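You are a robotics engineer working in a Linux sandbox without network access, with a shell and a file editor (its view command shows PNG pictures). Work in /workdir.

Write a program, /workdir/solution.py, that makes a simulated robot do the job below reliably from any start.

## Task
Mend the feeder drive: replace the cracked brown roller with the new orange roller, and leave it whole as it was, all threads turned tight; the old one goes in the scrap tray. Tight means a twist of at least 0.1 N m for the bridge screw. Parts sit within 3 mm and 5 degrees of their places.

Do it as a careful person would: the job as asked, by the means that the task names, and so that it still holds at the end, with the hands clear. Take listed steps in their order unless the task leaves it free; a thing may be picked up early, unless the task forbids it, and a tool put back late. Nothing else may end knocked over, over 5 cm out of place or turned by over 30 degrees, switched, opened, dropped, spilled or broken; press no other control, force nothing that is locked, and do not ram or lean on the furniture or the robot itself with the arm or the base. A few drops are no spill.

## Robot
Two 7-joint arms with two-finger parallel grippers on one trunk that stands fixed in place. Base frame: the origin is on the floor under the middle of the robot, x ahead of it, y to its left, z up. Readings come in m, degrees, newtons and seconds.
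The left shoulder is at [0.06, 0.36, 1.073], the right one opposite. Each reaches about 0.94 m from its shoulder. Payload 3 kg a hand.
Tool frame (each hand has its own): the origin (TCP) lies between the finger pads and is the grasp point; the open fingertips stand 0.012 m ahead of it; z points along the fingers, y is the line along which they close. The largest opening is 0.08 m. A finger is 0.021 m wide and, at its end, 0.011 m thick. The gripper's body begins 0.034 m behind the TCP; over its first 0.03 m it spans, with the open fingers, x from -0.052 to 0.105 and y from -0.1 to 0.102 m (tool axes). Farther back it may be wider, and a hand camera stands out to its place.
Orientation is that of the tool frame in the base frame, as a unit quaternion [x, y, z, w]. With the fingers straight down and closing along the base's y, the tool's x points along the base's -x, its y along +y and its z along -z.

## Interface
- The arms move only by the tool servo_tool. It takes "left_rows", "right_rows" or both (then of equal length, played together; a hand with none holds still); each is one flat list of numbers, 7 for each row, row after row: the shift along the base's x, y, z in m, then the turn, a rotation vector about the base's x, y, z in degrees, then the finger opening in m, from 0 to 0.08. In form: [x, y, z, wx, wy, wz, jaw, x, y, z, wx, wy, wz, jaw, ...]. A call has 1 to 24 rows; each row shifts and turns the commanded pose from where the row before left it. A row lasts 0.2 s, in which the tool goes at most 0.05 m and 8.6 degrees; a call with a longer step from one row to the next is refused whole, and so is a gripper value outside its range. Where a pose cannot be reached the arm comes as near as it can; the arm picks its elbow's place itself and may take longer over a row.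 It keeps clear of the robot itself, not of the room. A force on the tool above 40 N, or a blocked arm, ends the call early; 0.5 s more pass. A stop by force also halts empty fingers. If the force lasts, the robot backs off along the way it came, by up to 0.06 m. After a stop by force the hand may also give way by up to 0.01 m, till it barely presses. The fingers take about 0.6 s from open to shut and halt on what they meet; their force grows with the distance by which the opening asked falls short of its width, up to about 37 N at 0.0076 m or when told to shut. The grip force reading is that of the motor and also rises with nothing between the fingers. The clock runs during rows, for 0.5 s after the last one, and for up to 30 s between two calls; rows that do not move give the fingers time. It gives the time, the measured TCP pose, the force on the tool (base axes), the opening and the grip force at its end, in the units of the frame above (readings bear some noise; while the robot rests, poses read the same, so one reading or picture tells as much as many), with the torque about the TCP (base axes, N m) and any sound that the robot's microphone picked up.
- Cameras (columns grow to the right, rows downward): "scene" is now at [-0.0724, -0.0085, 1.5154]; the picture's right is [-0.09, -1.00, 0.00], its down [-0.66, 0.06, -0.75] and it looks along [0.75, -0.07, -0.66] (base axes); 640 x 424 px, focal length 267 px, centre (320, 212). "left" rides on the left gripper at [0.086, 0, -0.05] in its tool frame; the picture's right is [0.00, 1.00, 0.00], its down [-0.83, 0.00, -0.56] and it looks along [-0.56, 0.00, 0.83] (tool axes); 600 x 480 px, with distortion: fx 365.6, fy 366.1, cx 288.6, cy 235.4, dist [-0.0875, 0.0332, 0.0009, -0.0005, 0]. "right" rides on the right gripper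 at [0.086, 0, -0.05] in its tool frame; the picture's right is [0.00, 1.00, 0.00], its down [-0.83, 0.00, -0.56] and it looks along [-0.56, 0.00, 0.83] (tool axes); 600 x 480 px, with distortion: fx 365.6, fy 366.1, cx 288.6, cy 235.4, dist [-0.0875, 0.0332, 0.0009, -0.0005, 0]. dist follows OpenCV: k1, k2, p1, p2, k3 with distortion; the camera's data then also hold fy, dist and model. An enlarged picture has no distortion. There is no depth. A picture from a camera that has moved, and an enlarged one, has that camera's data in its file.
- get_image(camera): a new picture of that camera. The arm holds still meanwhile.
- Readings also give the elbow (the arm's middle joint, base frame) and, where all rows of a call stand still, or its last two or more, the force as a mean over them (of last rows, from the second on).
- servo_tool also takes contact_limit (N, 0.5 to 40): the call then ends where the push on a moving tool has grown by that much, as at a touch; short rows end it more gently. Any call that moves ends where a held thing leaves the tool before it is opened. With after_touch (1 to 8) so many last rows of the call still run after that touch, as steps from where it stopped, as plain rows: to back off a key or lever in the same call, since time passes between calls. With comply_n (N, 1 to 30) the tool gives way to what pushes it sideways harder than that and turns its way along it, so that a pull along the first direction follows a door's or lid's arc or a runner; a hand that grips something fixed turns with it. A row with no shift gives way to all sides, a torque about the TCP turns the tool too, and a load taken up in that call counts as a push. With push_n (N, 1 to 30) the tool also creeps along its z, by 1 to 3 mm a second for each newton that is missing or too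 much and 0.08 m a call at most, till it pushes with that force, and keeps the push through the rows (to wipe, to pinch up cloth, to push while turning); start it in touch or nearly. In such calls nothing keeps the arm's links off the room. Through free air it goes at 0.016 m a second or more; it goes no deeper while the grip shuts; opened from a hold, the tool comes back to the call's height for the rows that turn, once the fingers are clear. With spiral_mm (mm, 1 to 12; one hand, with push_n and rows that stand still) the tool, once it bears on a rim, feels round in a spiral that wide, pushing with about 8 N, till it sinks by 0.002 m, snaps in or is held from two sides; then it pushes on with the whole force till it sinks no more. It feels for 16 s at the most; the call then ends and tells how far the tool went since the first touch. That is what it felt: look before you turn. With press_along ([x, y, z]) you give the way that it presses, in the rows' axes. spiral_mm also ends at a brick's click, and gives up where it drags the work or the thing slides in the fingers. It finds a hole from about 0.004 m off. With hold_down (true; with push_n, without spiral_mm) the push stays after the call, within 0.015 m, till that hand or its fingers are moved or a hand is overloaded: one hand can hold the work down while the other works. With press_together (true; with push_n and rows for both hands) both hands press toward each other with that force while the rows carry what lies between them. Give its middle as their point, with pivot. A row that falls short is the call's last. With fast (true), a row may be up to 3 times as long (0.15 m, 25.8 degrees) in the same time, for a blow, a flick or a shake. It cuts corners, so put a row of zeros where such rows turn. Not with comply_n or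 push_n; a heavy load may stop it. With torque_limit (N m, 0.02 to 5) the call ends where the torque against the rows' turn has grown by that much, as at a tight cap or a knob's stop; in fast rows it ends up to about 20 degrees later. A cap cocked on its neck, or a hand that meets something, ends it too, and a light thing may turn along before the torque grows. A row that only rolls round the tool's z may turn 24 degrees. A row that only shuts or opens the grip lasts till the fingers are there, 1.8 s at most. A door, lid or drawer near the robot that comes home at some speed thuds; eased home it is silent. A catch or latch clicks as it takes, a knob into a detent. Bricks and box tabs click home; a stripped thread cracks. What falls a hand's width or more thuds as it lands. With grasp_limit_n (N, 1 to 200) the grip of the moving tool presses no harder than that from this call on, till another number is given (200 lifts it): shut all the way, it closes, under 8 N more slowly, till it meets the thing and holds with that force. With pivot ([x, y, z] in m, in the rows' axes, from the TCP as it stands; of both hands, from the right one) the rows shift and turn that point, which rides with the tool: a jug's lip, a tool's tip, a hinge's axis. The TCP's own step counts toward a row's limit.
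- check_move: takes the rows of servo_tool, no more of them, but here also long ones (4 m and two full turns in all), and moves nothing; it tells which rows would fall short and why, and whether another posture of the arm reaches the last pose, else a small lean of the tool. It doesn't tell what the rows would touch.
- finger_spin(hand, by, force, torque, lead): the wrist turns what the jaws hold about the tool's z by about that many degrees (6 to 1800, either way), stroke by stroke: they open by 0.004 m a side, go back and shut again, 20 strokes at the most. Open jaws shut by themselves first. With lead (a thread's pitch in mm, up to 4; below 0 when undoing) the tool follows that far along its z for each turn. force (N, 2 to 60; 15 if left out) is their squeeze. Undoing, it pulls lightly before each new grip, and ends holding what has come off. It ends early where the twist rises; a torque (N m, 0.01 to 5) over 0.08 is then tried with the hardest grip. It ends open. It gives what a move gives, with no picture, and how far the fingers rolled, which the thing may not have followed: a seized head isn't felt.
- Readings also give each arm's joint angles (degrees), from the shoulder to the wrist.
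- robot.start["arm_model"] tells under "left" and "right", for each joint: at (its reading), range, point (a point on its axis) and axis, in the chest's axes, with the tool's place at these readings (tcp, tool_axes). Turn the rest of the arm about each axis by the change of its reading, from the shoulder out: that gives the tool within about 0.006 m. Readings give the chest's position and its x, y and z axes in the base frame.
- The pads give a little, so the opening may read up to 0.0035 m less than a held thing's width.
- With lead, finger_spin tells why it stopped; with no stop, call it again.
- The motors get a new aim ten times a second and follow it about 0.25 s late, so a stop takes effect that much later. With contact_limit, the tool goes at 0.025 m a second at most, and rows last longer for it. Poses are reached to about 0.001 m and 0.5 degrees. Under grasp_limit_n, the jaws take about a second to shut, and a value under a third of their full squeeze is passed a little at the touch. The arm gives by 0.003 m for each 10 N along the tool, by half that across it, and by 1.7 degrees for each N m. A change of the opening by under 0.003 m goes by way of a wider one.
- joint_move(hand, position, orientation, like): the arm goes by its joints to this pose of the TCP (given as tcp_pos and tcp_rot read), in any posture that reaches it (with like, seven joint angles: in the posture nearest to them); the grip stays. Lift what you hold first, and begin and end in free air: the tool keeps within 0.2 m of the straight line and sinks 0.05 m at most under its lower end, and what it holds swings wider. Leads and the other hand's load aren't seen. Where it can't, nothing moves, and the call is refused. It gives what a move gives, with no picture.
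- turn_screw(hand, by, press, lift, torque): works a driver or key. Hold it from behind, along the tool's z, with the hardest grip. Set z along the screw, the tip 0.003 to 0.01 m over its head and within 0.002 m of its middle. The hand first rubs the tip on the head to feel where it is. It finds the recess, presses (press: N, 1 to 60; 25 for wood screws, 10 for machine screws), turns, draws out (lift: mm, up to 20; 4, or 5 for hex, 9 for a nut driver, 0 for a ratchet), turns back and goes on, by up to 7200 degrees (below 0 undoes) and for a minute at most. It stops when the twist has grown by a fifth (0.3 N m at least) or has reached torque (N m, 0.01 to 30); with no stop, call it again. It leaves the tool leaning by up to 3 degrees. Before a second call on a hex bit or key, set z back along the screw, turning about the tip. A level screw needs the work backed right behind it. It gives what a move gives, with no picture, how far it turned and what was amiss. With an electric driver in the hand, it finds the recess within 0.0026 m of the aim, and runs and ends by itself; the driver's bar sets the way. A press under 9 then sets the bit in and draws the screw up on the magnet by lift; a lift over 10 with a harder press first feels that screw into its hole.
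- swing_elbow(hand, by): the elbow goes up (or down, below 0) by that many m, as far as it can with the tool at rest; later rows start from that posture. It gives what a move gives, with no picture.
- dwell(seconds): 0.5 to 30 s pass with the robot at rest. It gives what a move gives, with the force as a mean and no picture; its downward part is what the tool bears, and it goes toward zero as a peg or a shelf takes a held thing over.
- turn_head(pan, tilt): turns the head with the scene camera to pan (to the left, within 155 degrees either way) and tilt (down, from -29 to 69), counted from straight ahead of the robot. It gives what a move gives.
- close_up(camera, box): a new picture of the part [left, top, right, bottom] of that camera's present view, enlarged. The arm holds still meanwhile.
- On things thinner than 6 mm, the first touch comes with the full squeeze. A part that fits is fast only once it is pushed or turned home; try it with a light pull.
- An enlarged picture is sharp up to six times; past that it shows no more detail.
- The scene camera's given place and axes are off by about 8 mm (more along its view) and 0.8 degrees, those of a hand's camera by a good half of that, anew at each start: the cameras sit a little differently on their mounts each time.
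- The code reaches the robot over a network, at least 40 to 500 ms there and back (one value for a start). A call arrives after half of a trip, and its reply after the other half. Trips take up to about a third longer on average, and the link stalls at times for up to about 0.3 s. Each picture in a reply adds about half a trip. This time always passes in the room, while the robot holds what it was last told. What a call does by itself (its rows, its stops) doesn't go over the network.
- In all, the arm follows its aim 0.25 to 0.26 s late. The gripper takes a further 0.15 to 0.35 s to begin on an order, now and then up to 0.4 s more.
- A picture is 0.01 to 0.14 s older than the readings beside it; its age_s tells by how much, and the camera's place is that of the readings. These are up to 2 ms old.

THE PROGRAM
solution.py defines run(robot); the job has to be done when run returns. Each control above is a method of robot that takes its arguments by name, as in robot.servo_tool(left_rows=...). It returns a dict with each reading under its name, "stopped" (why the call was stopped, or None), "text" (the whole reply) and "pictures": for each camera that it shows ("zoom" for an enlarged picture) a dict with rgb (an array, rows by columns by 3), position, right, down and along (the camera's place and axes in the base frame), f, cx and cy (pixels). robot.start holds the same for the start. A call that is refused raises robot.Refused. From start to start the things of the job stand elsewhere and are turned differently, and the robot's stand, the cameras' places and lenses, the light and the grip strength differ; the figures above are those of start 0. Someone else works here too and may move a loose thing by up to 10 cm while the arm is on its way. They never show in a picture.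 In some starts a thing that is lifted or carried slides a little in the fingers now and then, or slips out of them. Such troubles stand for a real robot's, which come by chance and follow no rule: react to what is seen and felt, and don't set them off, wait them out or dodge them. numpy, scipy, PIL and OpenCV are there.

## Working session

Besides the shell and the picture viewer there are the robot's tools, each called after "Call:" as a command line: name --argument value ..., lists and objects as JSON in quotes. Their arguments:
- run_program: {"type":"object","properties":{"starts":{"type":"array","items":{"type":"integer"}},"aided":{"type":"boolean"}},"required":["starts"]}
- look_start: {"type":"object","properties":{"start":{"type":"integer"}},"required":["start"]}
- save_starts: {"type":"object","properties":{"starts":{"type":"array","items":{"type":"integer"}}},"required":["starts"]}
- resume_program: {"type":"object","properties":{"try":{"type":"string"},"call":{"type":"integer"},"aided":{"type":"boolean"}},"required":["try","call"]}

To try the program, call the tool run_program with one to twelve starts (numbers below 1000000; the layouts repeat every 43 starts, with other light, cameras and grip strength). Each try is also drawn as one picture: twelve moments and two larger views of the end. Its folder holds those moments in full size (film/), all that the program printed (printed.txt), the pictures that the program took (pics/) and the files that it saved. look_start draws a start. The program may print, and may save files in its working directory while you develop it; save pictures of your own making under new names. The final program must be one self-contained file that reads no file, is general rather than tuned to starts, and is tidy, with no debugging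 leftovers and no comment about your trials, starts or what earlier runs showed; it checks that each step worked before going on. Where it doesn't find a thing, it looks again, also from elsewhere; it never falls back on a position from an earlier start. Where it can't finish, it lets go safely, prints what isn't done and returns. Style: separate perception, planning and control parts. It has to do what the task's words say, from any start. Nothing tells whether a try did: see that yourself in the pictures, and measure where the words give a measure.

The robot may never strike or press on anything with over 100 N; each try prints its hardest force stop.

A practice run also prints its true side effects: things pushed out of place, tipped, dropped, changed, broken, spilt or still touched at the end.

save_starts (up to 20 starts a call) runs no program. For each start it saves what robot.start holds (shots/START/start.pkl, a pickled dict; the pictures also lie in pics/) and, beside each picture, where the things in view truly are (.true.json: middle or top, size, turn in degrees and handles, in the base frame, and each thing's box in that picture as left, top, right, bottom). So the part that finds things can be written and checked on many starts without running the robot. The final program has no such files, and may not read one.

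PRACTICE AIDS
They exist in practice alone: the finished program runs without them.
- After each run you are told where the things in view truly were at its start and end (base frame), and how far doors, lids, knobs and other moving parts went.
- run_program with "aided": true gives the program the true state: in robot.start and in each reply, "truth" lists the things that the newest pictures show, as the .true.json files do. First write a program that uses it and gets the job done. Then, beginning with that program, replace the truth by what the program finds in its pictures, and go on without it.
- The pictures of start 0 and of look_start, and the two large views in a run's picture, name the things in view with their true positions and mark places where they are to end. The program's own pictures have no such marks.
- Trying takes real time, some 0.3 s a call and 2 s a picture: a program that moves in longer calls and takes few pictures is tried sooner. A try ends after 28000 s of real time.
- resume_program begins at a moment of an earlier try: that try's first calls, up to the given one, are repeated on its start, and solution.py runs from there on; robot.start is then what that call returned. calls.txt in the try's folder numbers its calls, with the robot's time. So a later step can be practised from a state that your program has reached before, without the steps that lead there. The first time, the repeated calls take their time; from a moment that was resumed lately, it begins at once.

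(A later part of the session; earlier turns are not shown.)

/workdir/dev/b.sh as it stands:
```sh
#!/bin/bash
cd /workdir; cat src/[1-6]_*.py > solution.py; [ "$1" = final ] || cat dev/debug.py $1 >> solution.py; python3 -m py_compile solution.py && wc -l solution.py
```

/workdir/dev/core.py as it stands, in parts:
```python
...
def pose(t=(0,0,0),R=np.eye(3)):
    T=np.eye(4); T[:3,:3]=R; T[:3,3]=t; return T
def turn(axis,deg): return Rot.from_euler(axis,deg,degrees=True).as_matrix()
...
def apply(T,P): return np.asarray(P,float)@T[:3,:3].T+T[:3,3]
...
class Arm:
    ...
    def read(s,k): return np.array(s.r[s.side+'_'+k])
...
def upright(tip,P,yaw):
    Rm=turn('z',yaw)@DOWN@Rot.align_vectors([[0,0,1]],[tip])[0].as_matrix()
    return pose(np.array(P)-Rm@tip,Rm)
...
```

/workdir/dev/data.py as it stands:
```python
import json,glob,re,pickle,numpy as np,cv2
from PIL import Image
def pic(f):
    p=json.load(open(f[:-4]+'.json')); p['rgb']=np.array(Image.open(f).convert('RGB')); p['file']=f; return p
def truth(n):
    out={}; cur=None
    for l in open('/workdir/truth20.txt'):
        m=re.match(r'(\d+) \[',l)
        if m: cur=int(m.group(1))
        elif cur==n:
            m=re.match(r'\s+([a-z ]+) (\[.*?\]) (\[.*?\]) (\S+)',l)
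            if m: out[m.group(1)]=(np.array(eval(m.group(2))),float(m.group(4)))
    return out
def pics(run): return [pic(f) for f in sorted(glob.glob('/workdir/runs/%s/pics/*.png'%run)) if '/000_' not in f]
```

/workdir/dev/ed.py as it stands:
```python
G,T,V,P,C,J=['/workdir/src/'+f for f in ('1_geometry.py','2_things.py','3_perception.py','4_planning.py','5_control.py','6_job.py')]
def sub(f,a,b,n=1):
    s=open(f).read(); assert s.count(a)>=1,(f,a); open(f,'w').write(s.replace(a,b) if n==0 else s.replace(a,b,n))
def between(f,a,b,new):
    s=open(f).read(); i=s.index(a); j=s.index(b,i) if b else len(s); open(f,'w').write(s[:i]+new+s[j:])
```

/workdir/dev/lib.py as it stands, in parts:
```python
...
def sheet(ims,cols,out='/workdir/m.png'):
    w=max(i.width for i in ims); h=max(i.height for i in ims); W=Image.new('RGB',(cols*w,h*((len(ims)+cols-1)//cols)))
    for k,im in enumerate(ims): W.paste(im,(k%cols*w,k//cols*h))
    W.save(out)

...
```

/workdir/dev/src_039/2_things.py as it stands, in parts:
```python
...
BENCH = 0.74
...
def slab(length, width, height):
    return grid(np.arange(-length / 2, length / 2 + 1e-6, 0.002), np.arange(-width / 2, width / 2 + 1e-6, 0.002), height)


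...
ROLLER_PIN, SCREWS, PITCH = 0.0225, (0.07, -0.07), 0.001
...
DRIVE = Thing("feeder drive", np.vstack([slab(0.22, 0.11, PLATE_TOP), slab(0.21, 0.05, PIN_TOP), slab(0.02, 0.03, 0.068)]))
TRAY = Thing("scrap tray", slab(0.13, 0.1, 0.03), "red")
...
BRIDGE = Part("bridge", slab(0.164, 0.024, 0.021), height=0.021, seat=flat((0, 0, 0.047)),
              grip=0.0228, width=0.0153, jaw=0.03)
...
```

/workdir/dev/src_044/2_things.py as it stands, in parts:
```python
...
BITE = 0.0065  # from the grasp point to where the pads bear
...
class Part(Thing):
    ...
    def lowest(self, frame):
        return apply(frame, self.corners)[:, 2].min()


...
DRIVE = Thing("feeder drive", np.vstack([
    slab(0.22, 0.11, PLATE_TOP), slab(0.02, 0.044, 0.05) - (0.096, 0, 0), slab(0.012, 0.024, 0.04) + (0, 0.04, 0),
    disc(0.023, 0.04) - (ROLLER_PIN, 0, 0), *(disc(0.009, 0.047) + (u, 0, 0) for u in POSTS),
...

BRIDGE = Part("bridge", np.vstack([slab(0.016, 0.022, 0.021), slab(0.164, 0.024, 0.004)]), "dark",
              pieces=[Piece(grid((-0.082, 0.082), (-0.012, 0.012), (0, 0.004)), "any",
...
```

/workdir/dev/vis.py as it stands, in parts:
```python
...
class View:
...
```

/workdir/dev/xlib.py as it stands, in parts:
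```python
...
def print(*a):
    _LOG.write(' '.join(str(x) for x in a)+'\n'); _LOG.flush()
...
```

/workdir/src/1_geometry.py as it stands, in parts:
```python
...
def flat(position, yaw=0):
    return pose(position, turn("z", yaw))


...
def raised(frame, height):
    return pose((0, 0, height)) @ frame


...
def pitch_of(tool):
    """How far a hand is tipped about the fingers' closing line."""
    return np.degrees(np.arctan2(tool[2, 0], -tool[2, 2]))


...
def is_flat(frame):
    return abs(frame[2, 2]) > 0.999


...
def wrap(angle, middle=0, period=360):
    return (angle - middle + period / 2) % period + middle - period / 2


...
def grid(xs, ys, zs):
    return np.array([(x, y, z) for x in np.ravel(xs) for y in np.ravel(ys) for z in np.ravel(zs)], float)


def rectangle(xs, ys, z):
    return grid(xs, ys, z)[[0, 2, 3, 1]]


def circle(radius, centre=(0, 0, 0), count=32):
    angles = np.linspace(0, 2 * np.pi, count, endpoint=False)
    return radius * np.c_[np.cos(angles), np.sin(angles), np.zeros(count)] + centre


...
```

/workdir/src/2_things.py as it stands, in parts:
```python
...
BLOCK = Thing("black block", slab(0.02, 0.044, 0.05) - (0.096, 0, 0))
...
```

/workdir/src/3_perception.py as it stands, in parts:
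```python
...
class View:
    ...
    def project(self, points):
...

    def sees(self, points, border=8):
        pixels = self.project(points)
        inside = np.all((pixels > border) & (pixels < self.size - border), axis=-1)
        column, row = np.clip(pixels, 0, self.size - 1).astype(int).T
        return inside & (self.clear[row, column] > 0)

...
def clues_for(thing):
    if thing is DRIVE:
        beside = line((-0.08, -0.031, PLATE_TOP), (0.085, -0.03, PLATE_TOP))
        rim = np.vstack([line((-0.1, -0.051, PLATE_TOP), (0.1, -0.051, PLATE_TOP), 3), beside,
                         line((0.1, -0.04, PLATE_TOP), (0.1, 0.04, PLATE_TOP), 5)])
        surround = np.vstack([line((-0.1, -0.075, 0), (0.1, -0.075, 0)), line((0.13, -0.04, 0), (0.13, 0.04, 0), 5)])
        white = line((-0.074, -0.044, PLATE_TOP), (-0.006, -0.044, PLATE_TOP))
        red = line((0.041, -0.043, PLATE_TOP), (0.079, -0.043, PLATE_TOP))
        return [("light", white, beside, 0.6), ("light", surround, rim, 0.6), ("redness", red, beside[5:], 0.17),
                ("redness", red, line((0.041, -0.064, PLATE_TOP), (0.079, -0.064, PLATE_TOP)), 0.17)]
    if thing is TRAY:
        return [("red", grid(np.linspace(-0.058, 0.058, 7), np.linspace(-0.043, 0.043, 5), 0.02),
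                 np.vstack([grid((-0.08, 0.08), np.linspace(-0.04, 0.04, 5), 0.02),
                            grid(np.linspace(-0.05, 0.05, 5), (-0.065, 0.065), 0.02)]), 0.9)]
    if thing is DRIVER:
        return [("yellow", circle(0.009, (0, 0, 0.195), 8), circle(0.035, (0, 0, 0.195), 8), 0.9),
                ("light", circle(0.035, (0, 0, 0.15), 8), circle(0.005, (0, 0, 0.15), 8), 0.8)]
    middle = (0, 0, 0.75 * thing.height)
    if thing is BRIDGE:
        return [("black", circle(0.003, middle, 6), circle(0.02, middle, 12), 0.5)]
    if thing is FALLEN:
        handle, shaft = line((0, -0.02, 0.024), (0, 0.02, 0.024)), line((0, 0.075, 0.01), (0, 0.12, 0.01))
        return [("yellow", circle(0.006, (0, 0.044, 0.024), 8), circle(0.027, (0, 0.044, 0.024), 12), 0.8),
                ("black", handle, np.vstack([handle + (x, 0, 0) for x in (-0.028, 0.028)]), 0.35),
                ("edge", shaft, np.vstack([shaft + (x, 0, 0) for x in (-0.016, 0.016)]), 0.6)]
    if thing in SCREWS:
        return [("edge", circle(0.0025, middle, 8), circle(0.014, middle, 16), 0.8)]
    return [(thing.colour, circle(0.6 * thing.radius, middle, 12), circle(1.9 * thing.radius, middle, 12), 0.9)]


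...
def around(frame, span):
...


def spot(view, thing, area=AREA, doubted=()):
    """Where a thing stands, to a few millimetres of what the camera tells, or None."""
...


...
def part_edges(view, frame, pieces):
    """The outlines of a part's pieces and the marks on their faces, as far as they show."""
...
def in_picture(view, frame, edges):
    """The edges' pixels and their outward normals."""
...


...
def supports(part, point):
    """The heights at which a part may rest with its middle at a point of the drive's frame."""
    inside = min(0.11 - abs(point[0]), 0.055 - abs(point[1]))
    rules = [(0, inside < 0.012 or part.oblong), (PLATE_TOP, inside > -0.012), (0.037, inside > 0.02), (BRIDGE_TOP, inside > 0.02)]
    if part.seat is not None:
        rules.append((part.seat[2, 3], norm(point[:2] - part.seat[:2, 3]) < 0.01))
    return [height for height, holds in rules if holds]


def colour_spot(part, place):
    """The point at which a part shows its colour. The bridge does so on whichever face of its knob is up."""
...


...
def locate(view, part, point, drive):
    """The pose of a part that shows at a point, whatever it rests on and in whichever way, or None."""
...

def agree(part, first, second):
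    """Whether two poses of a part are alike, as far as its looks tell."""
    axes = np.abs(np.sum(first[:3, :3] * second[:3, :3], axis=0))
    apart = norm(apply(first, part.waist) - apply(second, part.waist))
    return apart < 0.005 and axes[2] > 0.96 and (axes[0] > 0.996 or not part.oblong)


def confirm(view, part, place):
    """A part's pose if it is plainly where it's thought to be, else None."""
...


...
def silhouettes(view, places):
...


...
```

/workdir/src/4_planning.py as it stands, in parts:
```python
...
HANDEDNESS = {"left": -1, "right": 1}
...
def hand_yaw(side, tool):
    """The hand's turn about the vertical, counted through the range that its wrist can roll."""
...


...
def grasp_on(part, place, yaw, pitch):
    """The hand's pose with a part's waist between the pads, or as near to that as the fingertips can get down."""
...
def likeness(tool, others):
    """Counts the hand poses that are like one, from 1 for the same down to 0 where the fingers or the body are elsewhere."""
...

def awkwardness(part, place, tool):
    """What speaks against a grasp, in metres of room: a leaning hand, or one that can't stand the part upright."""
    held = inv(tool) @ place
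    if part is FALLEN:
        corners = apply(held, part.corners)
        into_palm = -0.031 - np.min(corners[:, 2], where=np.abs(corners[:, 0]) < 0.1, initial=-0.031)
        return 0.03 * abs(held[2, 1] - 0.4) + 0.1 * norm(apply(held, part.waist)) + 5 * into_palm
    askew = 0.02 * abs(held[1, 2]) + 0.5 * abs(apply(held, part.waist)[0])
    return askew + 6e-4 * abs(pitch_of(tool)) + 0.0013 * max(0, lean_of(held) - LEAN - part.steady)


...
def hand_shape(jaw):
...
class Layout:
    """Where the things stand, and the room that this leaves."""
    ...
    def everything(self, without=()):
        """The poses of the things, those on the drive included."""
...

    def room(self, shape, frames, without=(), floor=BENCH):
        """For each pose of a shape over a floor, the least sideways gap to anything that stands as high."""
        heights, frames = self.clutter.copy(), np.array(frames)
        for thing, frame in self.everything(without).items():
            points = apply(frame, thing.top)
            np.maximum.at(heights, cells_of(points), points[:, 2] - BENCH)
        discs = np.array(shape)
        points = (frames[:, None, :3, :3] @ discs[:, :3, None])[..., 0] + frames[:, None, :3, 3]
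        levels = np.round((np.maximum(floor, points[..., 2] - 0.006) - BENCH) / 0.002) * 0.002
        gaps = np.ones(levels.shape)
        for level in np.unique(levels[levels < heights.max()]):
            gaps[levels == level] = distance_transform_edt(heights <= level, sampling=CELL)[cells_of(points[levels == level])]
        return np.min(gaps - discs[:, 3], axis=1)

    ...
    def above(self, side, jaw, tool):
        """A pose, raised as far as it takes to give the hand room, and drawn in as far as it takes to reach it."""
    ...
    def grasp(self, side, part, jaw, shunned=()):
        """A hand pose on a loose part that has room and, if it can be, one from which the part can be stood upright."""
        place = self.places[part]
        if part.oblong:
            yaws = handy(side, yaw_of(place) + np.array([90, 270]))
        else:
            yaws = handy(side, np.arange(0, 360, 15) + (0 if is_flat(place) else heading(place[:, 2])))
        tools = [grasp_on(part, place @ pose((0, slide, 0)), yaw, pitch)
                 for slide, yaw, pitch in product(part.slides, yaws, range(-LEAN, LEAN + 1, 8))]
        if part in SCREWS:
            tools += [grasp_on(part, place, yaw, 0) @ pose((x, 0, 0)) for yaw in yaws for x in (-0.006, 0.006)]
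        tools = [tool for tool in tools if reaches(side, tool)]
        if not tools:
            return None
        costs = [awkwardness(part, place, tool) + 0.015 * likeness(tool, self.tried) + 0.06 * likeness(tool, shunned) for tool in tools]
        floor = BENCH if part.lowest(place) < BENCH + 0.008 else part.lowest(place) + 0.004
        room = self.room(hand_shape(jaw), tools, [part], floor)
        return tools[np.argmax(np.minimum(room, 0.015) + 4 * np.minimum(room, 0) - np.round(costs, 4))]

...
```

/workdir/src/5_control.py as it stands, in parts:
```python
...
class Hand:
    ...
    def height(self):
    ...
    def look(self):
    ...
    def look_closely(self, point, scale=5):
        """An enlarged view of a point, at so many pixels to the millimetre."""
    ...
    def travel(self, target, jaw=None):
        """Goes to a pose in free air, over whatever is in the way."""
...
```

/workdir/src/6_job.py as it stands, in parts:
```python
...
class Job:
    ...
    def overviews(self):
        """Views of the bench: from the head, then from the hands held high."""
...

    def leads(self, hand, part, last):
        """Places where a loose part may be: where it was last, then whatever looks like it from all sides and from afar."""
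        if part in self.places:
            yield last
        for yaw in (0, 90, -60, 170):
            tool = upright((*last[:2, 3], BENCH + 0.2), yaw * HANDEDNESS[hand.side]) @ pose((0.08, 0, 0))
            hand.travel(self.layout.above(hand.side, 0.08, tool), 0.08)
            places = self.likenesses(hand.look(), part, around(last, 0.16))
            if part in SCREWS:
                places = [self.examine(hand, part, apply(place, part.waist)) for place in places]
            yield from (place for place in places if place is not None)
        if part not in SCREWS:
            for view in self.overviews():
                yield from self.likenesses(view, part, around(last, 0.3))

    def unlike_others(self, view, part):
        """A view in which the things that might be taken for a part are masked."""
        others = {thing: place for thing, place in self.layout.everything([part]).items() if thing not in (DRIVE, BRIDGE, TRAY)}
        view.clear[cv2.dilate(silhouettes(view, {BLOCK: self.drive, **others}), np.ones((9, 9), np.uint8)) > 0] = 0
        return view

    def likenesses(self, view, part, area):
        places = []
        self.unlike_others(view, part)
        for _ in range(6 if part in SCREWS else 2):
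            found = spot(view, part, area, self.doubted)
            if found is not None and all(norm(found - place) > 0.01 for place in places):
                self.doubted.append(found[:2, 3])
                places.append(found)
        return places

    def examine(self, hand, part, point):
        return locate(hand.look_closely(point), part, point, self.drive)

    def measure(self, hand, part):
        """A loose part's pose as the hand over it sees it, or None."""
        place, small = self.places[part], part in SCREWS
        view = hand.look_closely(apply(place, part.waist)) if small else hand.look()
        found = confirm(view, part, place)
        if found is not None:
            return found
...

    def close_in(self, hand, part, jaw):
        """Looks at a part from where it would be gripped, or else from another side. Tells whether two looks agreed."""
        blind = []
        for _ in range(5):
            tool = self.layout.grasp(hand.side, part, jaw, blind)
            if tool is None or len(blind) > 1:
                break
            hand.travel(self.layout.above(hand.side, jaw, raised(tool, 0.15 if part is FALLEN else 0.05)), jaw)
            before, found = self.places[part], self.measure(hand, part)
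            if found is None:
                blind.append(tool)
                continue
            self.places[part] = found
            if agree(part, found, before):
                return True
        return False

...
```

View /workdir/m.png

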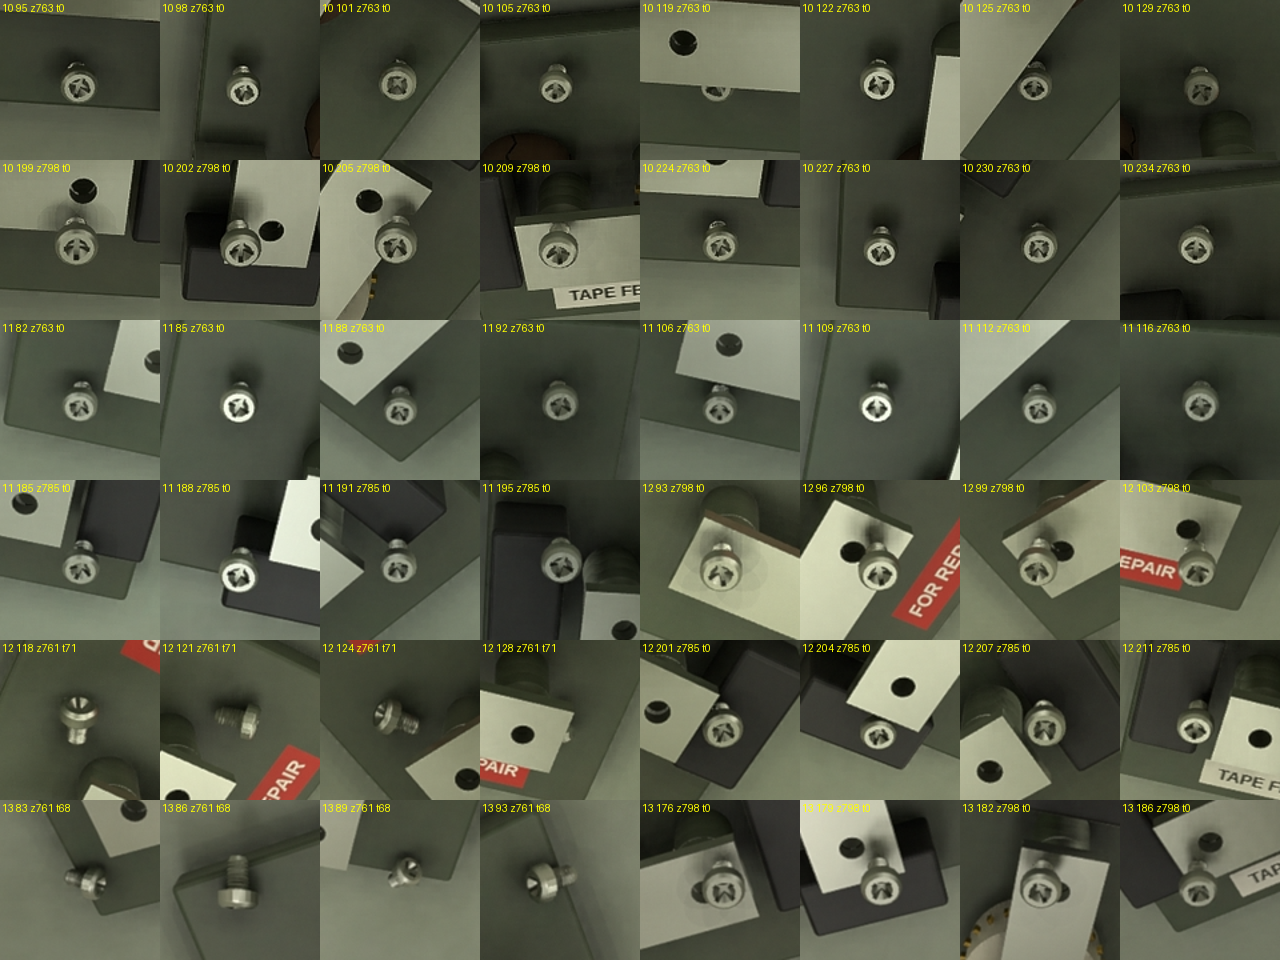

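```bash
cd /workdir; cat > /tmp/p.py <<'EOF'
exec(open('/workdir/dev/ed.py').read())
sub(T,"slab(0.02, 0.044, 0.05) - (0.096, 0, 0)","slab(0.02, 0.044, 0.038) - (0.096, 0, 0)")
sub(V,"(0.037, inside > 0.02)","(0.037, inside > 0)")
sub(V,'''def agree(part, first, second):''','''def lookalikes(view, part, near, span, drive):
    """The points round a place at which a small, colourless part's outline shows best. The nearer ones count for more."""
    slopes = np.gradient(cv2.GaussianBlur(view.image.mean(axis=2), (0, 0), 0.8))
    across = [np.abs(slopes[1] * np.cos(angle) + slopes[0] * np.sin(angle)) for angle in np.linspace(0, np.pi, 12, False)]
    steps = [cv2.dilate(np.clip(across[i] - 2 * across[i - 6], 0, 4) / 4, np.ones((2, 2))) for i in range(12)]
    steps = np.pad([step - cv2.blur(step, (15, 15)) for step in steps], ((0, 0), (200, 200), (200, 200)))
    found = []
    for cell in near + grid(*[np.arange(-span, span + 0.001, 0.03)] * 2, 0):
        for level, (pitch, roll) in product({min(level, 0.04) // 0.02 for level in supports(part, apply(inv(drive), cell))}, part.rests):
            point = np.r_[cell[:2], BENCH + 0.014 + 0.02 * level]
            reach = min(100, int(0.018 * view.focal[0] / norm(point - view.frame[:3, 3])))
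            for yaw in range(0, 360 * view.sees(point[None], -reach)[0], 20 if roll % 180 else 360):
                local = pose(rotation=turn("xyz", (roll, pitch, yaw)))
                frame = pose(point - colour_spot(part, local)) @ local
                pixels, normals = in_picture(view, frame, part_edges(view, frame, part.pieces))
                ways = np.rint(np.arctan2(normals[:, 1], normals[:, 0]) * 12 / np.pi).astype(int) % 12
                score = sum(steps[way, row:row + 2 * reach, column:column + 2 * reach]
                            for way, (column, row) in zip(ways, np.maximum(0, pixels + 200 - reach).astype(int))) / len(ways)
                pixel = view.project(point) + np.unravel_index(score.argmax(), score.shape)[::-1] - reach
                found.append((score.max(), view.meet(pixel, point[2])))
    return found


def agree(part, first, second):''')
sub(V,'''    def sees(self, points, border=8):''','''    def meet(self, pixel, z):
        """The point that a pixel shows at a height."""
        ray = self.ray(pixel)
        return self.frame[:3, 3] + ray * (z - self.frame[2, 3]) / ray[2]

    def sees(self, points, border=8):''')
EOF
python3 /tmp/p.py; cat > dev/t51.py <<'EOF'
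exec(open('/workdir/dev/lib.py').read())
import os,time
from multiprocessing import Pool
S=SCREWS[0]; C=pickle.load(open('/workdir/dev/drops.pkl','rb'))
if os.environ.get('X'): exec(open(os.environ['X']).read())
def one(c):
    v=View(data.pic(c['file']),c['frame']); t0=time.time(); P=np.array(c['truth']['centre'])
    F=lookalikes(v,S,np.r_[c['last'][:2],BENCH],.09,c['places']['feeder drive']); t=time.time()-t0
    F.sort(key=lambda f:-f[0]); K=[]
    for q,p in F:
        if all(norm(v.project(p)-v.project(k))>20 for _,k in K): K.append((q,p))
    hit=[i for i,(q,p) in enumerate(K) if norm(v.project(p)-v.project(P))<9]
    im=Image.fromarray(v.image.astype(np.uint8)); d=ImageDraw.Draw(im)
    for i,(q,p) in enumerate(K[:6]): u,w=v.project(p); d.ellipse([u-16,w-16,u+16,w+16],outline=(255,0,0)); d.text((u+16,w),f'{i}:{q:.2f}',fill=(255,255,0))
    u,w=v.project(P); d.rectangle([u-20,w-20,u+20,w+20],outline=(0,255,255))
    return (hit[0] if hit else 99),(K[hit[0]][0] if hit else 0),K[0][0],t,im.resize((400,320))
with Pool() as p: R=p.map(one,C)
for i in range(0,len(R),4): print(C[i]['run'][9:],C[i]['truth']['tilt'],round(C[i]['truth']['centre'][2]*1e3),' '.join('%2d/%.2f'%r[:2] for r in R[i:i+4]),end=' | ' if i%8==0 else '\n')
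r=np.array([r[0] for r in R]); print('\nrank<1,3,6:',(r<1).sum(),(r<3).sum(),(r<6).sum(),'t',np.mean([r[3] for r in R]))
sheet([r[4] for r in R if r[0]>2][:12],4)
EOF
time python3 dev/t51.py
```

```text
Still running in the background as job /tmp/bash_jobs.1000/bf3f04572267 (pid 1734).
```

```bash
cat /tmp/bash_jobs.1000/bf3f04572267/std*
```

```text
real	11m39.024s
user	21m7.549s
sys	1m27.161s
10 0 763  1/0.47  0/0.53  1/0.42  0/0.54 | 10 0 763 31/0.24  0/0.49  1/0.47  0/0.54
10 0 798  1/0.49  1/0.45  1/0.45  0/0.45 | 10 0 763  1/0.46  1/0.54  0/0.51  0/0.50
11 0 763  1/0.49  0/0.49  0/0.55  0/0.52 | 11 0 763  1/0.52  0/0.51  0/0.52  0/0.50
11 0 785  0/0.50 99/0.00  0/0.48  0/0.44 | 12 0 798  1/0.44  1/0.43  2/0.47  2/0.45
12 71 761 99/0.00  0/0.43  2/0.44 11/0.26 | 12 0 785  1/0.45 99/0.00  0/0.43  0/0.48
13 68 761  2/0.38  0/0.51  2/0.41  1/0.47 | 13 0 798  1/0.39  1/0.44 99/0.00  1/0.45
13 0 785  0/0.53  0/0.44  1/0.45 99/0.00 | 14 0 763  1/0.45  1/0.46  1/0.43  1/0.43
14 0 798  1/0.40  3/0.43  3/0.39 99/0.00 | 14 0 763  0/0.47  0/0.47  0/0.46  3/0.37
14 0 763  8/0.32  1/0.47  0/0.48  0/0.54 | 15 0 763  0/0.54  2/0.43  1/0.50  2/0.42
15 0 763  0/0.52  0/0.48  0/0.54 17/0.25 | 15 71 761  2/0.45 99/0.00  2/0.47 99/0.00
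16 0 763  0/0.50  0/0.51  0/0.57 99/0.00 | 16 0 763 99/0.00 99/0.00 99/0.00 99/0.00
17 0 763  0/0.54  0/0.50  0/0.50  3/0.39 | 17 71 744 99/0.00  6/0.32  7/0.34  4/0.35
17 0 785  1/0.50  0/0.45  1/0.46  1/0.40 | 
rank<1,3,6: 38 75 80 t 7.265039188861847
```

View /workdir/m.png

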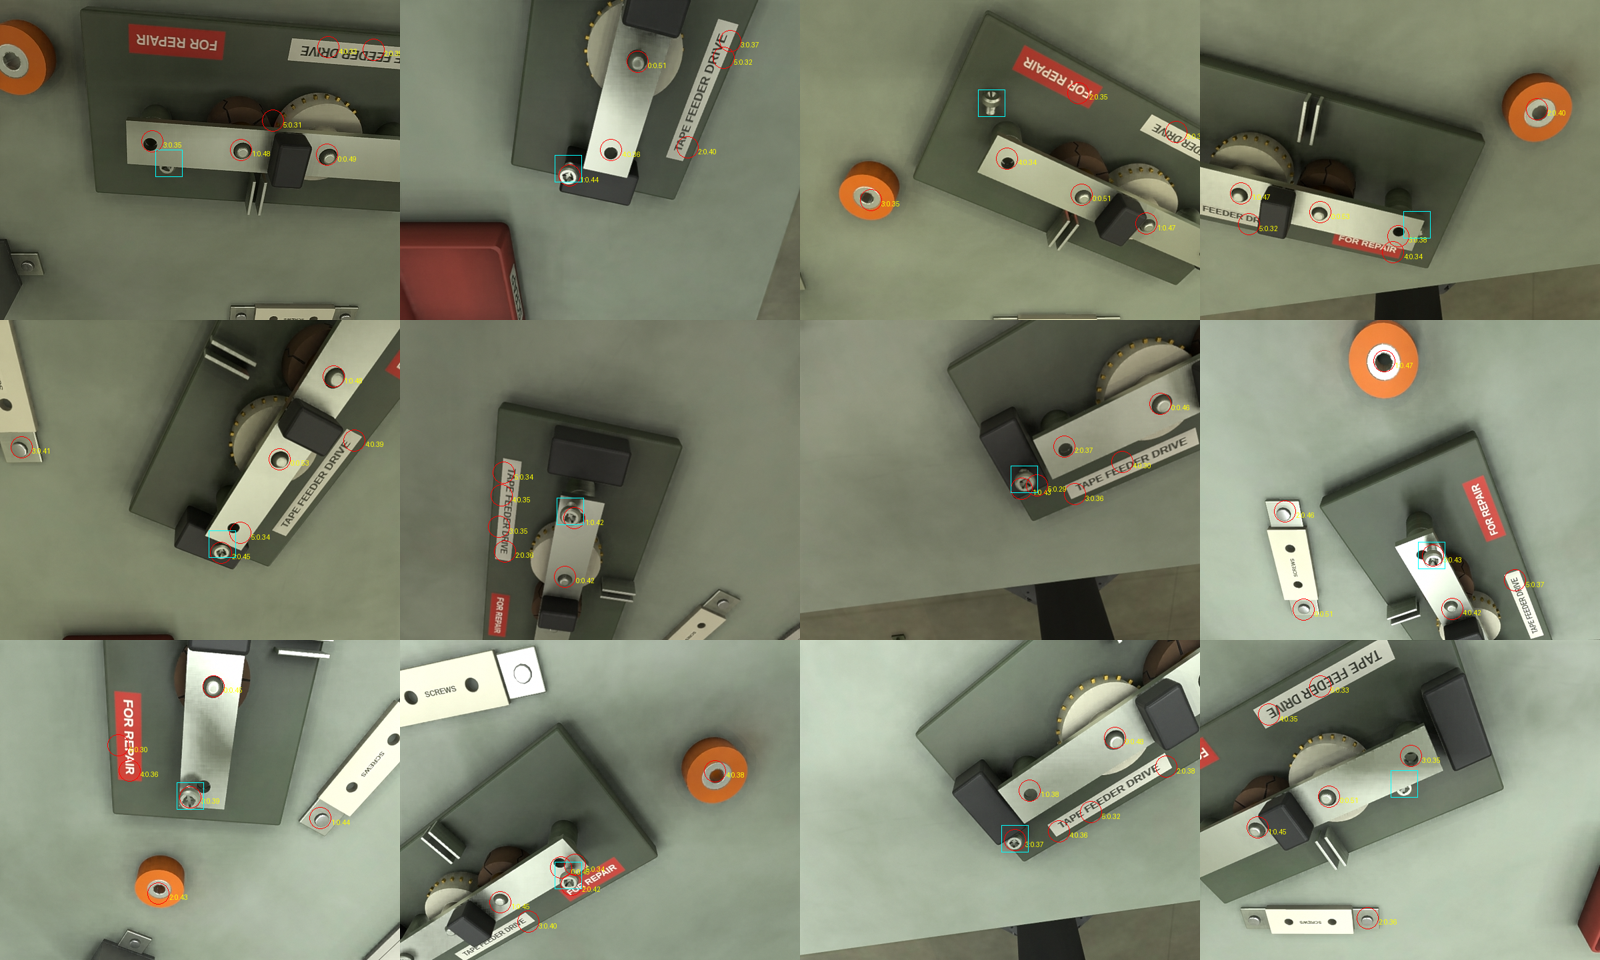

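```bash
cd /workdir; cat > /tmp/p.py <<'EOF'
exec(open('/workdir/dev/ed.py').read())
between(V,"def lookalikes","def agree",'''def lookalikes(view, part, area):
    """The points of an area at which the outline of a small part shows, in any of its rests, the plainest first."""
    down, right = np.gradient(cv2.GaussianBlur(view.image.mean(axis=2), (0, 0), 0.8))
    across = [np.abs(right * np.cos(angle) + down * np.sin(angle)) for angle in np.linspace(0, np.pi, 12, False, dtype=np.float32)]
    steps = [cv2.dilate(np.clip(across[i] - 2 * across[i - 6], 0, 4) * view.clear, np.ones((3, 3))) for i in range(12)]
    steps = np.pad([step - cv2.blur(step, (15, 15)) for step in steps], ((0, 0), (250, 250), (250, 250)))
    cells = grid(*(np.arange(low + 0.015, high, 0.03) for low, high in area), BENCH + 0.025)
    poses = [pose(rotation=turn("xyz", (roll, pitch, yaw))) for pitch, roll in part.rests for yaw in range(0, 360, 30 if roll % 180 else 360)]
    matches, points = [], []
    for cell, local in product(cells[view.sees(cells, -30)], poses):
        frame = pose(cell - colour_spot(part, local)) @ local
        reach = min(100, int(0.02 * view.focal[0] / norm(cell - view.frame[:3, 3])))
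        pixels, normals = in_picture(view, frame, part_edges(view, frame, part.pieces))
        ways = np.rint(np.arctan2(normals[:, 1], normals[:, 0]) * 12 / np.pi).astype(int) % 12
        score = np.mean([steps[way, row:row + 2 * reach, column:column + 2 * reach]
                         for way, (column, row) in zip(ways, (pixels + 250 - reach).astype(int))], axis=0)
        pixel = view.project(cell) + np.unravel_index(score.argmax(), score.shape)[::-1] - reach
        matches.append((score.max(), view.meet(pixel, cell[2])))
    for _, point in sorted(matches, key=lambda match: -match[0]):
        if all(norm(point - other) > 0.008 for other in points):
            points.append(point)
    return points


''')
EOF
python3 /tmp/p.py; cat > dev/t51.py <<'EOF'
import os
os.environ['OMP_NUM_THREADS']=os.environ['OPENBLAS_NUM_THREADS']='1'
exec(open('/workdir/dev/lib.py').read())
import time
cv2.setNumThreads(1)
from multiprocessing import Pool
S=SCREWS[0]; C=pickle.load(open('/workdir/dev/drops.pkl','rb'))
if os.environ.get('X'): exec(open(os.environ['X']).read())
def one(c):
    v=View(data.pic(c['file']),c['frame']); t0=time.time(); P=np.array(c['truth']['centre'])
    K=lookalikes(v,S,around(pose(c['last']),.09)); t=time.time()-t0
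    hit=[i for i,p in enumerate(K) if norm(v.project(p)-v.project(P))<14]
    return (hit[0] if hit else 99),t
with Pool(2) as p: R=p.map(one,C)
for i in range(0,len(R),4): print(C[i]['run'][9:],C[i]['truth']['tilt'],round(C[i]['truth']['centre'][2]*1e3),' '.join('%2d'%r[0] for r in R[i:i+4]),end=' | ' if i%16<12 else '\n')
r=np.array([r[0] for r in R]); print('\nrank<1,3,6:',(r<1).sum(),(r<3).sum(),(r<6).sum(),'t',np.mean([r[1] for r in R]))
EOF
time python3 dev/t51.py
```

```text
10 0 763  1  0  0  0 | 10 0 763 15  1  1  0 | 10 0 798  1  2  2  3 | 10 0 763  2  1  0  0
11 0 763  1  0  0  1 | 11 0 763  1  0  0  1 | 11 0 785  0  1  0  0 | 12 0 798  3  1  3  3
12 71 761  5  0  0  6 | 12 0 785  2  2  1  0 | 13 68 761  2  0  3  1 | 13 0 798  2  1  1  0
13 0 785  0  1  1  1 | 14 0 763  2  1  2  0 | 14 0 798  1  5  3  4 | 14 0 763  0  1  0  1
14 0 763  8  1  1  0 | 15 0 763  0  1  1  1 | 15 0 763  0  1  0 99 | 15 71 761  4 10  4 16
16 0 763  0  0  0 54 | 16 0 763 99 99 99 99 | 17 0 763  2  2  0 99 | 17 71 744 14 23  7  5
17 0 785  1  0  0  1 | 
rank<1,3,6: 32 73 85 t 2.2825739002227783
real	2m1.191s
user	3m39.521s
sys	0m10.030s
```

```bash
cd /workdir; n=$(grep -n "^SCREW" runs/060_start16/log.txt | head -1 | cut -d: -f1); sed -n "$n,+34p" runs/060_start16/log.txt | grep -v "  T:" | cut -c1-190; echo; n=$(grep -n "^SCREW" runs/060_start13/log.txt | head -1 | cut -d: -f1); sed -n "$n,+30p" runs/060_start13/log.txt | grep -v "  T:" | cut -c1-190
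```

```text
SCREW {'name': 'bridge screw', 'centre': [0.642, -0.102, 0.763], 'size': [0.011, 0.011, 0.013], 'yaw': -146.0, 'tilt': 0, 'foot_top_z': [0.757, 0.77]} rel [ 66. -26.  23.] from 68 -25
106 r find.close_in.travel t203 [ 633.9 -100.9  871.7] y0/0.3 F [0.4, -0.9, 1.2] Mz -0.01 g 0.0289 j12,30,13 
107 r find.close_in.travel t204 [ 635.5 -101.   822.8] y0/0.3 F [-0.2, 0.3, 0.1] Mz -0.03 g 0.0289 j11,35,13 
108 close_up right find.close_in.measure
      fit fit_part [ 641.9 -103.1  768.8] y2.1/0.0 q0.90 d [-0.1 -1.1  1.7]
      fit fit_part [ 641.9 -103.1  768.9] y2.0/0.0 q0.91 d [-0.1 -0.   0.1]
109 r pick_up.travel t206 [ 636.2 -103.6  818.5] y0/0.3 F [-0.3, 0.8, -0.1] Mz 0.0 g 0.0289 j11,36,13 
110 r pick_up.feel t209 [ 636.7 -102.7  787.1] y0/0.2 F [-0.8, 0.1, 1.2] Mz -0.01 g 0.0289 j12,39,12 stopped in row 10 (right hand): touch
!!! pick something is in the way of the screw
111 l recover.withdraw.grip t210 [ 448.6  450.5 1080.2] y0/0.1 F [-0.2, 0.2, 0.2] Mz -0.03 g 0.0799 j-6,-27,-6 
112 r recover.withdraw.grip t211 [ 636.7 -102.6  787.1] y0/0.3 F [0.6, -0.7, -0.4] Mz 0.01 g 0.0289 j12,39,12 
113 r recover.withdraw t213 [ 637.  -102.   837.1] y0/0.3 F [0.1, -0.9, 0.4] Mz 0.0 g 0.0289 j11,34,13 
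114 r straddle.sight_drive.travel t215 [693.7 -54.1 854.2] y-26/0.3 F [0.0, -0.2, -0.5] Mz 0.02 g 0.0186 j19,42,8 
115 get_image right undo.straddle.sight_drive
      search orange [ 778. -206.  740.] y0 q1.00
      fit fit_part [ 777.2 -208.4  748.5] y3.2/0.0 q0.10 d [-0.8 -2.4 -2. ]
      fit fit_part [ 776.9 -208.   748.1] y9.9/0.0 q0.14 d [-0.3  0.4 -0.4]
      fit fit_drive [693.7 -54.3 739. ] y-115.9/0.1 q0.93 d [ 0.7 -0.  -0.7]
116 r undo.straddle.move t217 [723.2   9.1 825. ] y-26/0.2 F [0.1, -1.0, -0.2] Mz 0.03 g 0.0186 j24,56,8 
117 r undo.straddle.roll t218 [725.8   8.6 824.9] y-45/0.4 F [0.0, 0.2, -0.9] Mz 0.01 g 0.0186 j26,56,4 
118 r undo.straddle.move t219 [725.5   9.8 814.3] y-44/0.3 F [-1.2, 0.0, -0.3] Mz -0.01 g 0.0186 j26,57,4 
119 r undo.straddle.move t220 [723.9   8.9 814.7] y-44/0.4 F [0.0, -0.3, 0.1] Mz 0.01 g 0.0186 j26,57,4 
120 r undo.straddle.feel t223 [724.2   8.5 803.5] y-44/0.3 F [-0.1, 0.4, 0.5] Mz -0.01 g 0.0186 j26,58,4 stopped in row 10 (right hand): touch
121 r undo.straddle.move t224 [722.4   9.1 805.5] y-44/0.4 F [-0.4, 0.0, -0.2] Mz 0.03 g 0.0186 j26,58,4 
122 r take_out.undo.grip t225 [722.4   9.6 805.7] y-44/0.4 F [-0.2, 0.6, 0.5] Mz -0.05 g 0.0086 j26,58,4 
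123 r take_out.undo.roll t228 [722.9   8.1 806. ] y200/0.1 F [-0.3, 0.9, -0.3] Mz 0.02 g 0.0086 j4,67,41 
124 r undo.swing_back.grip t229 [723.    7.8 805.8] y200/0.1 F [-0.6, 0.5, 0.1] Mz -0.01 g 0.019 j4,67,41 
125 r take_out.undo.swing_back t233 [723.1   7.6 806.1] y-44/0.0 F [0.1, 0.1, 0.3] Mz 0.02 g 0.019 j27,58,3 
126 r undo.swing_back.move t234 [724.7  10.  805.1] y-44/0.1 F [0.3, -0.2, 0.5] Mz -0.01 g 0.019 j27,58,3 
127 r take_out.undo.grip t235 [723.4   9.4 803.7] y-44/0.2 F [-2.7, -1.9, 0.8] Mz 0.02 g 0.0093 j27,58,3 
128 r take_out.undo.roll t238 [723.3   8.9 804.6] y200/0.4 F [-5.1, -2.5, -0.7] Mz -0.02 g 0.0092 j4,67,41 
129 r undo.swing_back.grip t240 [723.3   8.9 804.6] y201/0.4 F [-0.5, 0.4, -0.4] Mz 0.01 g 0.0195 j4,67,41 
130 r take_out.undo.swing_back t244 [724.    8.8 805.4] y-44/0.2 F [-0.5, -0.1, 1.3] Mz -0.03 g 0.0195 j27,58,3 

SCREW {'name': 'bridge screw', 'centre': [0.767, -0.107, 0.761], 'size': [0.011, 0.011, 0.013], 'yaw': -161.0, 'tilt': 68, 'foot_top_z': [0.751, 0.771]} rel [108.  36.  21.] from 54 14
94 r find.close_in.travel t209 [ 767.8 -108.   920.5] y-15/0.4 F [0.3, -0.1, -0.1] Mz 0.01 g 0.0294 j17,46,3 
95 r find.close_in.travel t211 [ 767.  -107.2  823.2] y-15/0.3 F [0.1, 0.1, 0.5] Mz 0.0 g 0.0294 j18,54,3 
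96 close_up right find.close_in.measure
      fit fit_part [ 770.2 -105.   758.2] y-5.1/0.0 q0.30 d [ 3.2  2.  -6.9]
      fit fit_part [ 774.1 -105.   753.1] y-16.9/0.0 q0.29 d [ 4.   0.4 -5.1]
97 get_image right find.close_in.measure
      search edge [743. -77. 740.] y0 q0.99
98 close_up right close_in.measure.examine
      locate screw None
99 r find.close_in.travel t226 [ 768.3 -107.4  821.6] y135/0.2 F [-0.4, -0.1, -0.8] Mz -0.02 g 0.0294 j1,58,27 
100 close_up right find.close_in.measure
      fit fit_part [ 770.8 -107.1  766.8] y1.3/0.0 q0.27 d [ 3.8 -0.1  1.7]
      fit fit_part [ 769.6 -106.   765.4] y0.1/0.0 q0.30 d [-1.2  1.1 -1.4]
101 get_image right find.close_in.measure
      search edge [761. -95. 740.] y0 q0.73
102 close_up right close_in.measure.examine
      locate screw (array([ 768.2, -105.5,  760.6]), 'y178/68 q0.55')
103 r find.close_in.travel t232 [ 768.2 -103.6  822. ] y103/31.6 F [0.5, -0.8, -1.0] Mz 0.01 g 0.0294 j22,62,8 
104 close_up right find.close_in.measure
      fit fit_part [ 767.8 -102.7  762.8] y0.5/2.1 q0.60 d [-0.5 -1.   0.7]
      fit fit_part [ 768.  -103.4  764.9] y0.4/3.2 q0.60 d [ 0.2 -0.8  2.1]
105 r pick_up.travel t235 [ 766.9 -104.6  796.2] y104/31.6 F [0.4, -0.5, 0.6] Mz 0.01 g 0.0294 j23,65,7 
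106 r pick_up.feel t237 [ 767.4 -104.   782. ] y104/31.5 F [0.2, 0.9, 1.1] Mz 0.02 g 0.0294 j23,66,7 stopped in row 6 (right hand): touch
```

```bash
cd /workdir; cat > /tmp/p.py <<'EOF'
exec(open('/workdir/dev/ed.py').read())
sub(V,'''def lookalikes(view, part, area):
    """The points of an area at which the outline of a small part shows, in any of its rests, the plainest first."""''','''def lookalikes(view, part, middle, span):
    """The points round one at which the outline of a small part shows, in any of its rests, the plainest first."""''')
sub(V,"cells = grid(*(np.arange(low + 0.015, high, 0.03) for low, high in area), BENCH + 0.025)","cells = middle + grid(*[np.arange(-span, span + 0.001, 0.03)] * 2, 0)")
sub(V,'''    if thing in SCREWS:
        return [("edge", circle(0.0025, middle, 8), circle(0.014, middle, 16), 0.8)]
''','')
between(J,"    def leads(self","    def close_in(self",'''    def leads(self, hand, part, last):
        """Places where a loose part may be: where it was last, then whatever looks like it from all sides and from afar."""
        if part in self.places:
            yield last
        for span, yaw in product((0.075, 0.15), (0, 90, -60, 170)):
            tool = upright((*last[:2, 3], BENCH + 0.12 + span), yaw * HANDEDNESS[hand.side]) @ pose((0.03, 0, 0))
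            hand.travel(self.layout.above(hand.side, 0.08, tool), 0.08)
            if part in SCREWS:
                yield from self.screws_near(hand, part, np.r_[last[:2, 3], BENCH + 0.025], span)
            else:
                yield from self.likenesses(hand.look(), part, around(last, 0.16))
        if part not in SCREWS:
            for view in self.overviews():
                yield from self.likenesses(view, part, around(last, 0.3))

    def unlike_others(self, view, part):
        """A view in which the things that might be taken for a part are masked."""
        others = {thing: place for thing, place in self.layout.everything([part]).items() if thing not in (DRIVE, BRIDGE, TRAY)}
        if part in SCREWS:
            others = {thing: place for thing, place in others.items() if thing in SCREWS or thing not in self.stack}
        else:
            others[BLOCK] = self.drive
        view.clear[cv2.dilate(silhouettes(view, others), np.ones((9, 9), np.uint8)) > 0] = 0
        return view

    def likenesses(self, view, part, area):
        places = []
        self.unlike_others(view, part)
        for _ in range(2):
            found = spot(view, part, area, self.doubted)
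            if found is not None and all(norm(found - place) > 0.01 for place in places):
                self.doubted.append(found[:2, 3])
                places.append(found)
        return places

    def screws_near(self, hand, screw, middle, span):
        view = self.unlike_others(hand.look_closely(middle, 0.18 / span), screw)
        places = [locate(hand.look_closely(point), screw, point, self.drive) for point in lookalikes(view, screw, middle, span)[:6]]
        return [place for place in places if place is not None]

    def measure(self, hand, part):
        """A loose part's pose as the hand over it sees it, or None."""
        place = self.places[part]
        view = hand.look_closely(apply(place, part.waist)) if part in SCREWS else hand.look()
        found = confirm(view, part, place)
        if found is not None:
            return found
        self.unlike_others(view, part)
        if part in SCREWS:
            points = lookalikes(view, part, apply(place, part.waist), 0)
        else:
            found = spot(view, part, around(place, 0.05))
            points = [] if found is None else [apply(found, (0, 0, 0.75 * part.height))]
        view.clear = clear
        return locate(view, part, points[0] if points else colour_spot(part, place), self.drive)

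''')
EOF
python3 /tmp/p.py; git diff --stat 2>/dev/null | tail -1; sed -n '/def measure(self/,/def close_in/p' dev/src_057/6_job.py
```

```text
    def measure(self, hand, part):
        """A loose part's pose as the hand over it sees it, or None."""
        place, small = self.places[part], part in SCREWS
        view = hand.look_closely(apply(place, part.waist)) if small else hand.look()
        found = confirm(view, part, place)
        if found is not None:
            return found
        found = spot(self.unlike_others(hand.look() if small else view, part), part, around(place, 0.03 if small else 0.05))
        point = colour_spot(part, place) if found is None else apply(found, (0, 0, 0.75 * part.height))
        return self.examine(hand, part, point) if small else locate(view, part, point, self.drive)

    def close_in(self, hand, part, jaw):
```

```bash
cd /workdir; cat > /tmp/p.py <<'EOF'
exec(open('/workdir/dev/ed.py').read())
sub(J,"        view.clear = clear\n","")
sub(T,"slab(0.016, 0.022, 0.021)","slab(0.016, 0.022, 0.019)")
sub(P,'''    def room(self, shape, frames, without=(), floor=BENCH):
        """For each pose of a shape over a floor, the least sideways gap to anything that stands as high."""''','''    def room(self, shape, frames, without=(), floor=BENCH, slack=0.006):
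        """For each pose of a shape over a floor, the least sideways gap to anything that stands as high, but for some slack."""''')
sub(P,"points[..., 2] - 0.006) - BENCH)","points[..., 2] - slack) - BENCH)")
sub(P,'''            tools += [grasp_on(part, place, yaw, 0) @ pose((x, 0, 0)) for yaw in yaws for x in (-0.006, 0.006)]
''','''            tools += [grasp_on(part, place, yaw, 0) @ pose((x, 0, z))
                      for yaw, x, z in product(yaws, (0, -0.006, 0.006), (0, -0.003)[:1 + is_flat(place)])]
''')
sub(P,"0.015 * likeness(tool, self.tried)","0.03 * likeness(tool, self.tried)")
sub(P,"room = self.room(hand_shape(jaw), tools, [part], floor)","room = self.room(hand_shape(jaw), tools, [part], floor, 0.002)")
sub(P,"askew = 0.02 * abs(held[1, 2]) + 0.5 * abs(apply(held, part.waist)[0])","askew = 0.02 * abs(held[1, 2]) + 0.5 * norm(apply(held, part.waist) - (0, 0, BITE))")
EOF
python3 /tmp/p.py; grep -n "def is_flat" -A3 src/1_geometry.py; cat > /tmp/x.py <<'EOF'
SEED=1
PLAN=lambda u:{'screw':[u(.0,.06),0,0,0,0,0,0]}
def KEEP(self,S): return S[:3]+[S[11]]
EOF
cat dev/e2.py /tmp/x.py > /tmp/e.py; dev/b.sh /tmp/e.py; cat > /tmp/t.py <<'EOF'
exec(open('/workdir/dev/lib.py').read())
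L=Layout(); L.places[DRIVE]=flat((.7,-.1,BENCH),-116); S=SCREWS[0]; L.stack.remove(S)
for u,v,z,tilt in ((66,-26,16,0),(66,26,16,0),(50,-30,16,0),(90,0,16,0),(-56,22,16,0),(-90,0,38,0),(-43,-24,16,71),(87,-15,16,71),(74,-5,51,0),(0,-35,16,0),(200,-200,0,0),(200,-200,0,71)):
    P=L.places[DRIVE]@pose(np.array([u,v,z])/1e3,turn('xyz',(tilt,0,30))); P=raised(P,BENCH+z/1e3-S.lowest(P)); L.places[S]=P; L.tried=[]; out=''
    for k in range(3):
        t=L.grasp('right',S,.029); L.tried.append(t); out+='| yaw %4.0f p%3.0f w%s room %3.0f '%(wrap(hand_yaw('right',t)+116,0,180),pitch_of(t),np.round(apply(inv(t)@P,S.waist)*1e3)[[0,2]],L.room(hand_shape(.029),[t],[S],BENCH+z/1e3+.004,.002)[0]*1e3)
    print(u,v,z,tilt,out)
EOF
python3 /tmp/t.py
```

```text
70:def is_flat(frame):
71-    return abs(frame[2, 2]) > 0.999
72-
73-
1907 solution.py
66 -26 16 0 | yaw  -79 p  0 w[-6.  9.] room   6 | yaw  -79 p  0 w[6. 9.] room   6 | yaw   86 p  0 w[0. 9.] room  -1 
66 26 16 0 | yaw   86 p  0 w[6. 9.] room   6 | yaw   86 p  0 w[-6.  9.] room   6 | yaw  -79 p  0 w[6. 9.] room   1 
50 -30 16 0 | yaw   86 p  0 w[-6.  9.] room   6 | yaw   86 p  0 w[6. 9.] room   6 | yaw  -79 p  0 w[-6.  9.] room   0 
90 0 16 0 | yaw   -4 p  0 w[-6.  6.] room   3 | yaw  -34 p  0 w[-6.  6.] room  -2 | yaw   11 p  0 w[-6.  9.] room  -1 
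-56 22 16 0 | yaw  -79 p  0 w[6. 9.] room  -2 | yaw  -79 p  0 w[-6.  9.] room  -2 | yaw  -79 p  0 w[6. 9.] room  -2 
-90 0 38 0 | yaw   -4 p  0 w[6. 6.] room   3 | yaw  -34 p  0 w[6. 6.] room  -2 | yaw   11 p  0 w[6. 9.] room  -1 
-43 -24 16 71 | yaw   75 p-32 w[6. 8.] room  -2 | yaw   75 p 32 w[-6.  8.] room  -2 | yaw  -90 p 24 w[-6.  8.] room  -7 
87 -15 16 71 | yaw  -60 p-32 w[6. 8.] room   2 | yaw  -60 p 32 w[-6.  8.] room   2 | yaw  -45 p 16 w[-5.  8.] room   6 
74 -5 51 0 | yaw  -49 p  0 w[0. 6.] room  37 | yaw   86 p  0 w[-0.  6.] room  28 | yaw   -4 p  0 w[0. 6.] room  55 
0 -35 16 0 | yaw  -79 p  0 w[-6.  9.] room   6 | yaw  -79 p  0 w[6. 9.] room   6 | yaw   71 p  0 w[-6.  9.] room  -1 
200 -200 0 0 | yaw  -49 p  0 w[0. 6.] room 138 | yaw   86 p  0 w[0. 6.] room 138 | yaw   -4 p  0 w[0. 6.] room 132 
200 -200 0 71 | yaw  -60 p-32 w[6. 8.] room 117 | yaw  -60 p 32 w[-6.  8.] room 138 | yaw  -75 p-16 w[5. 8.] room 138 
```

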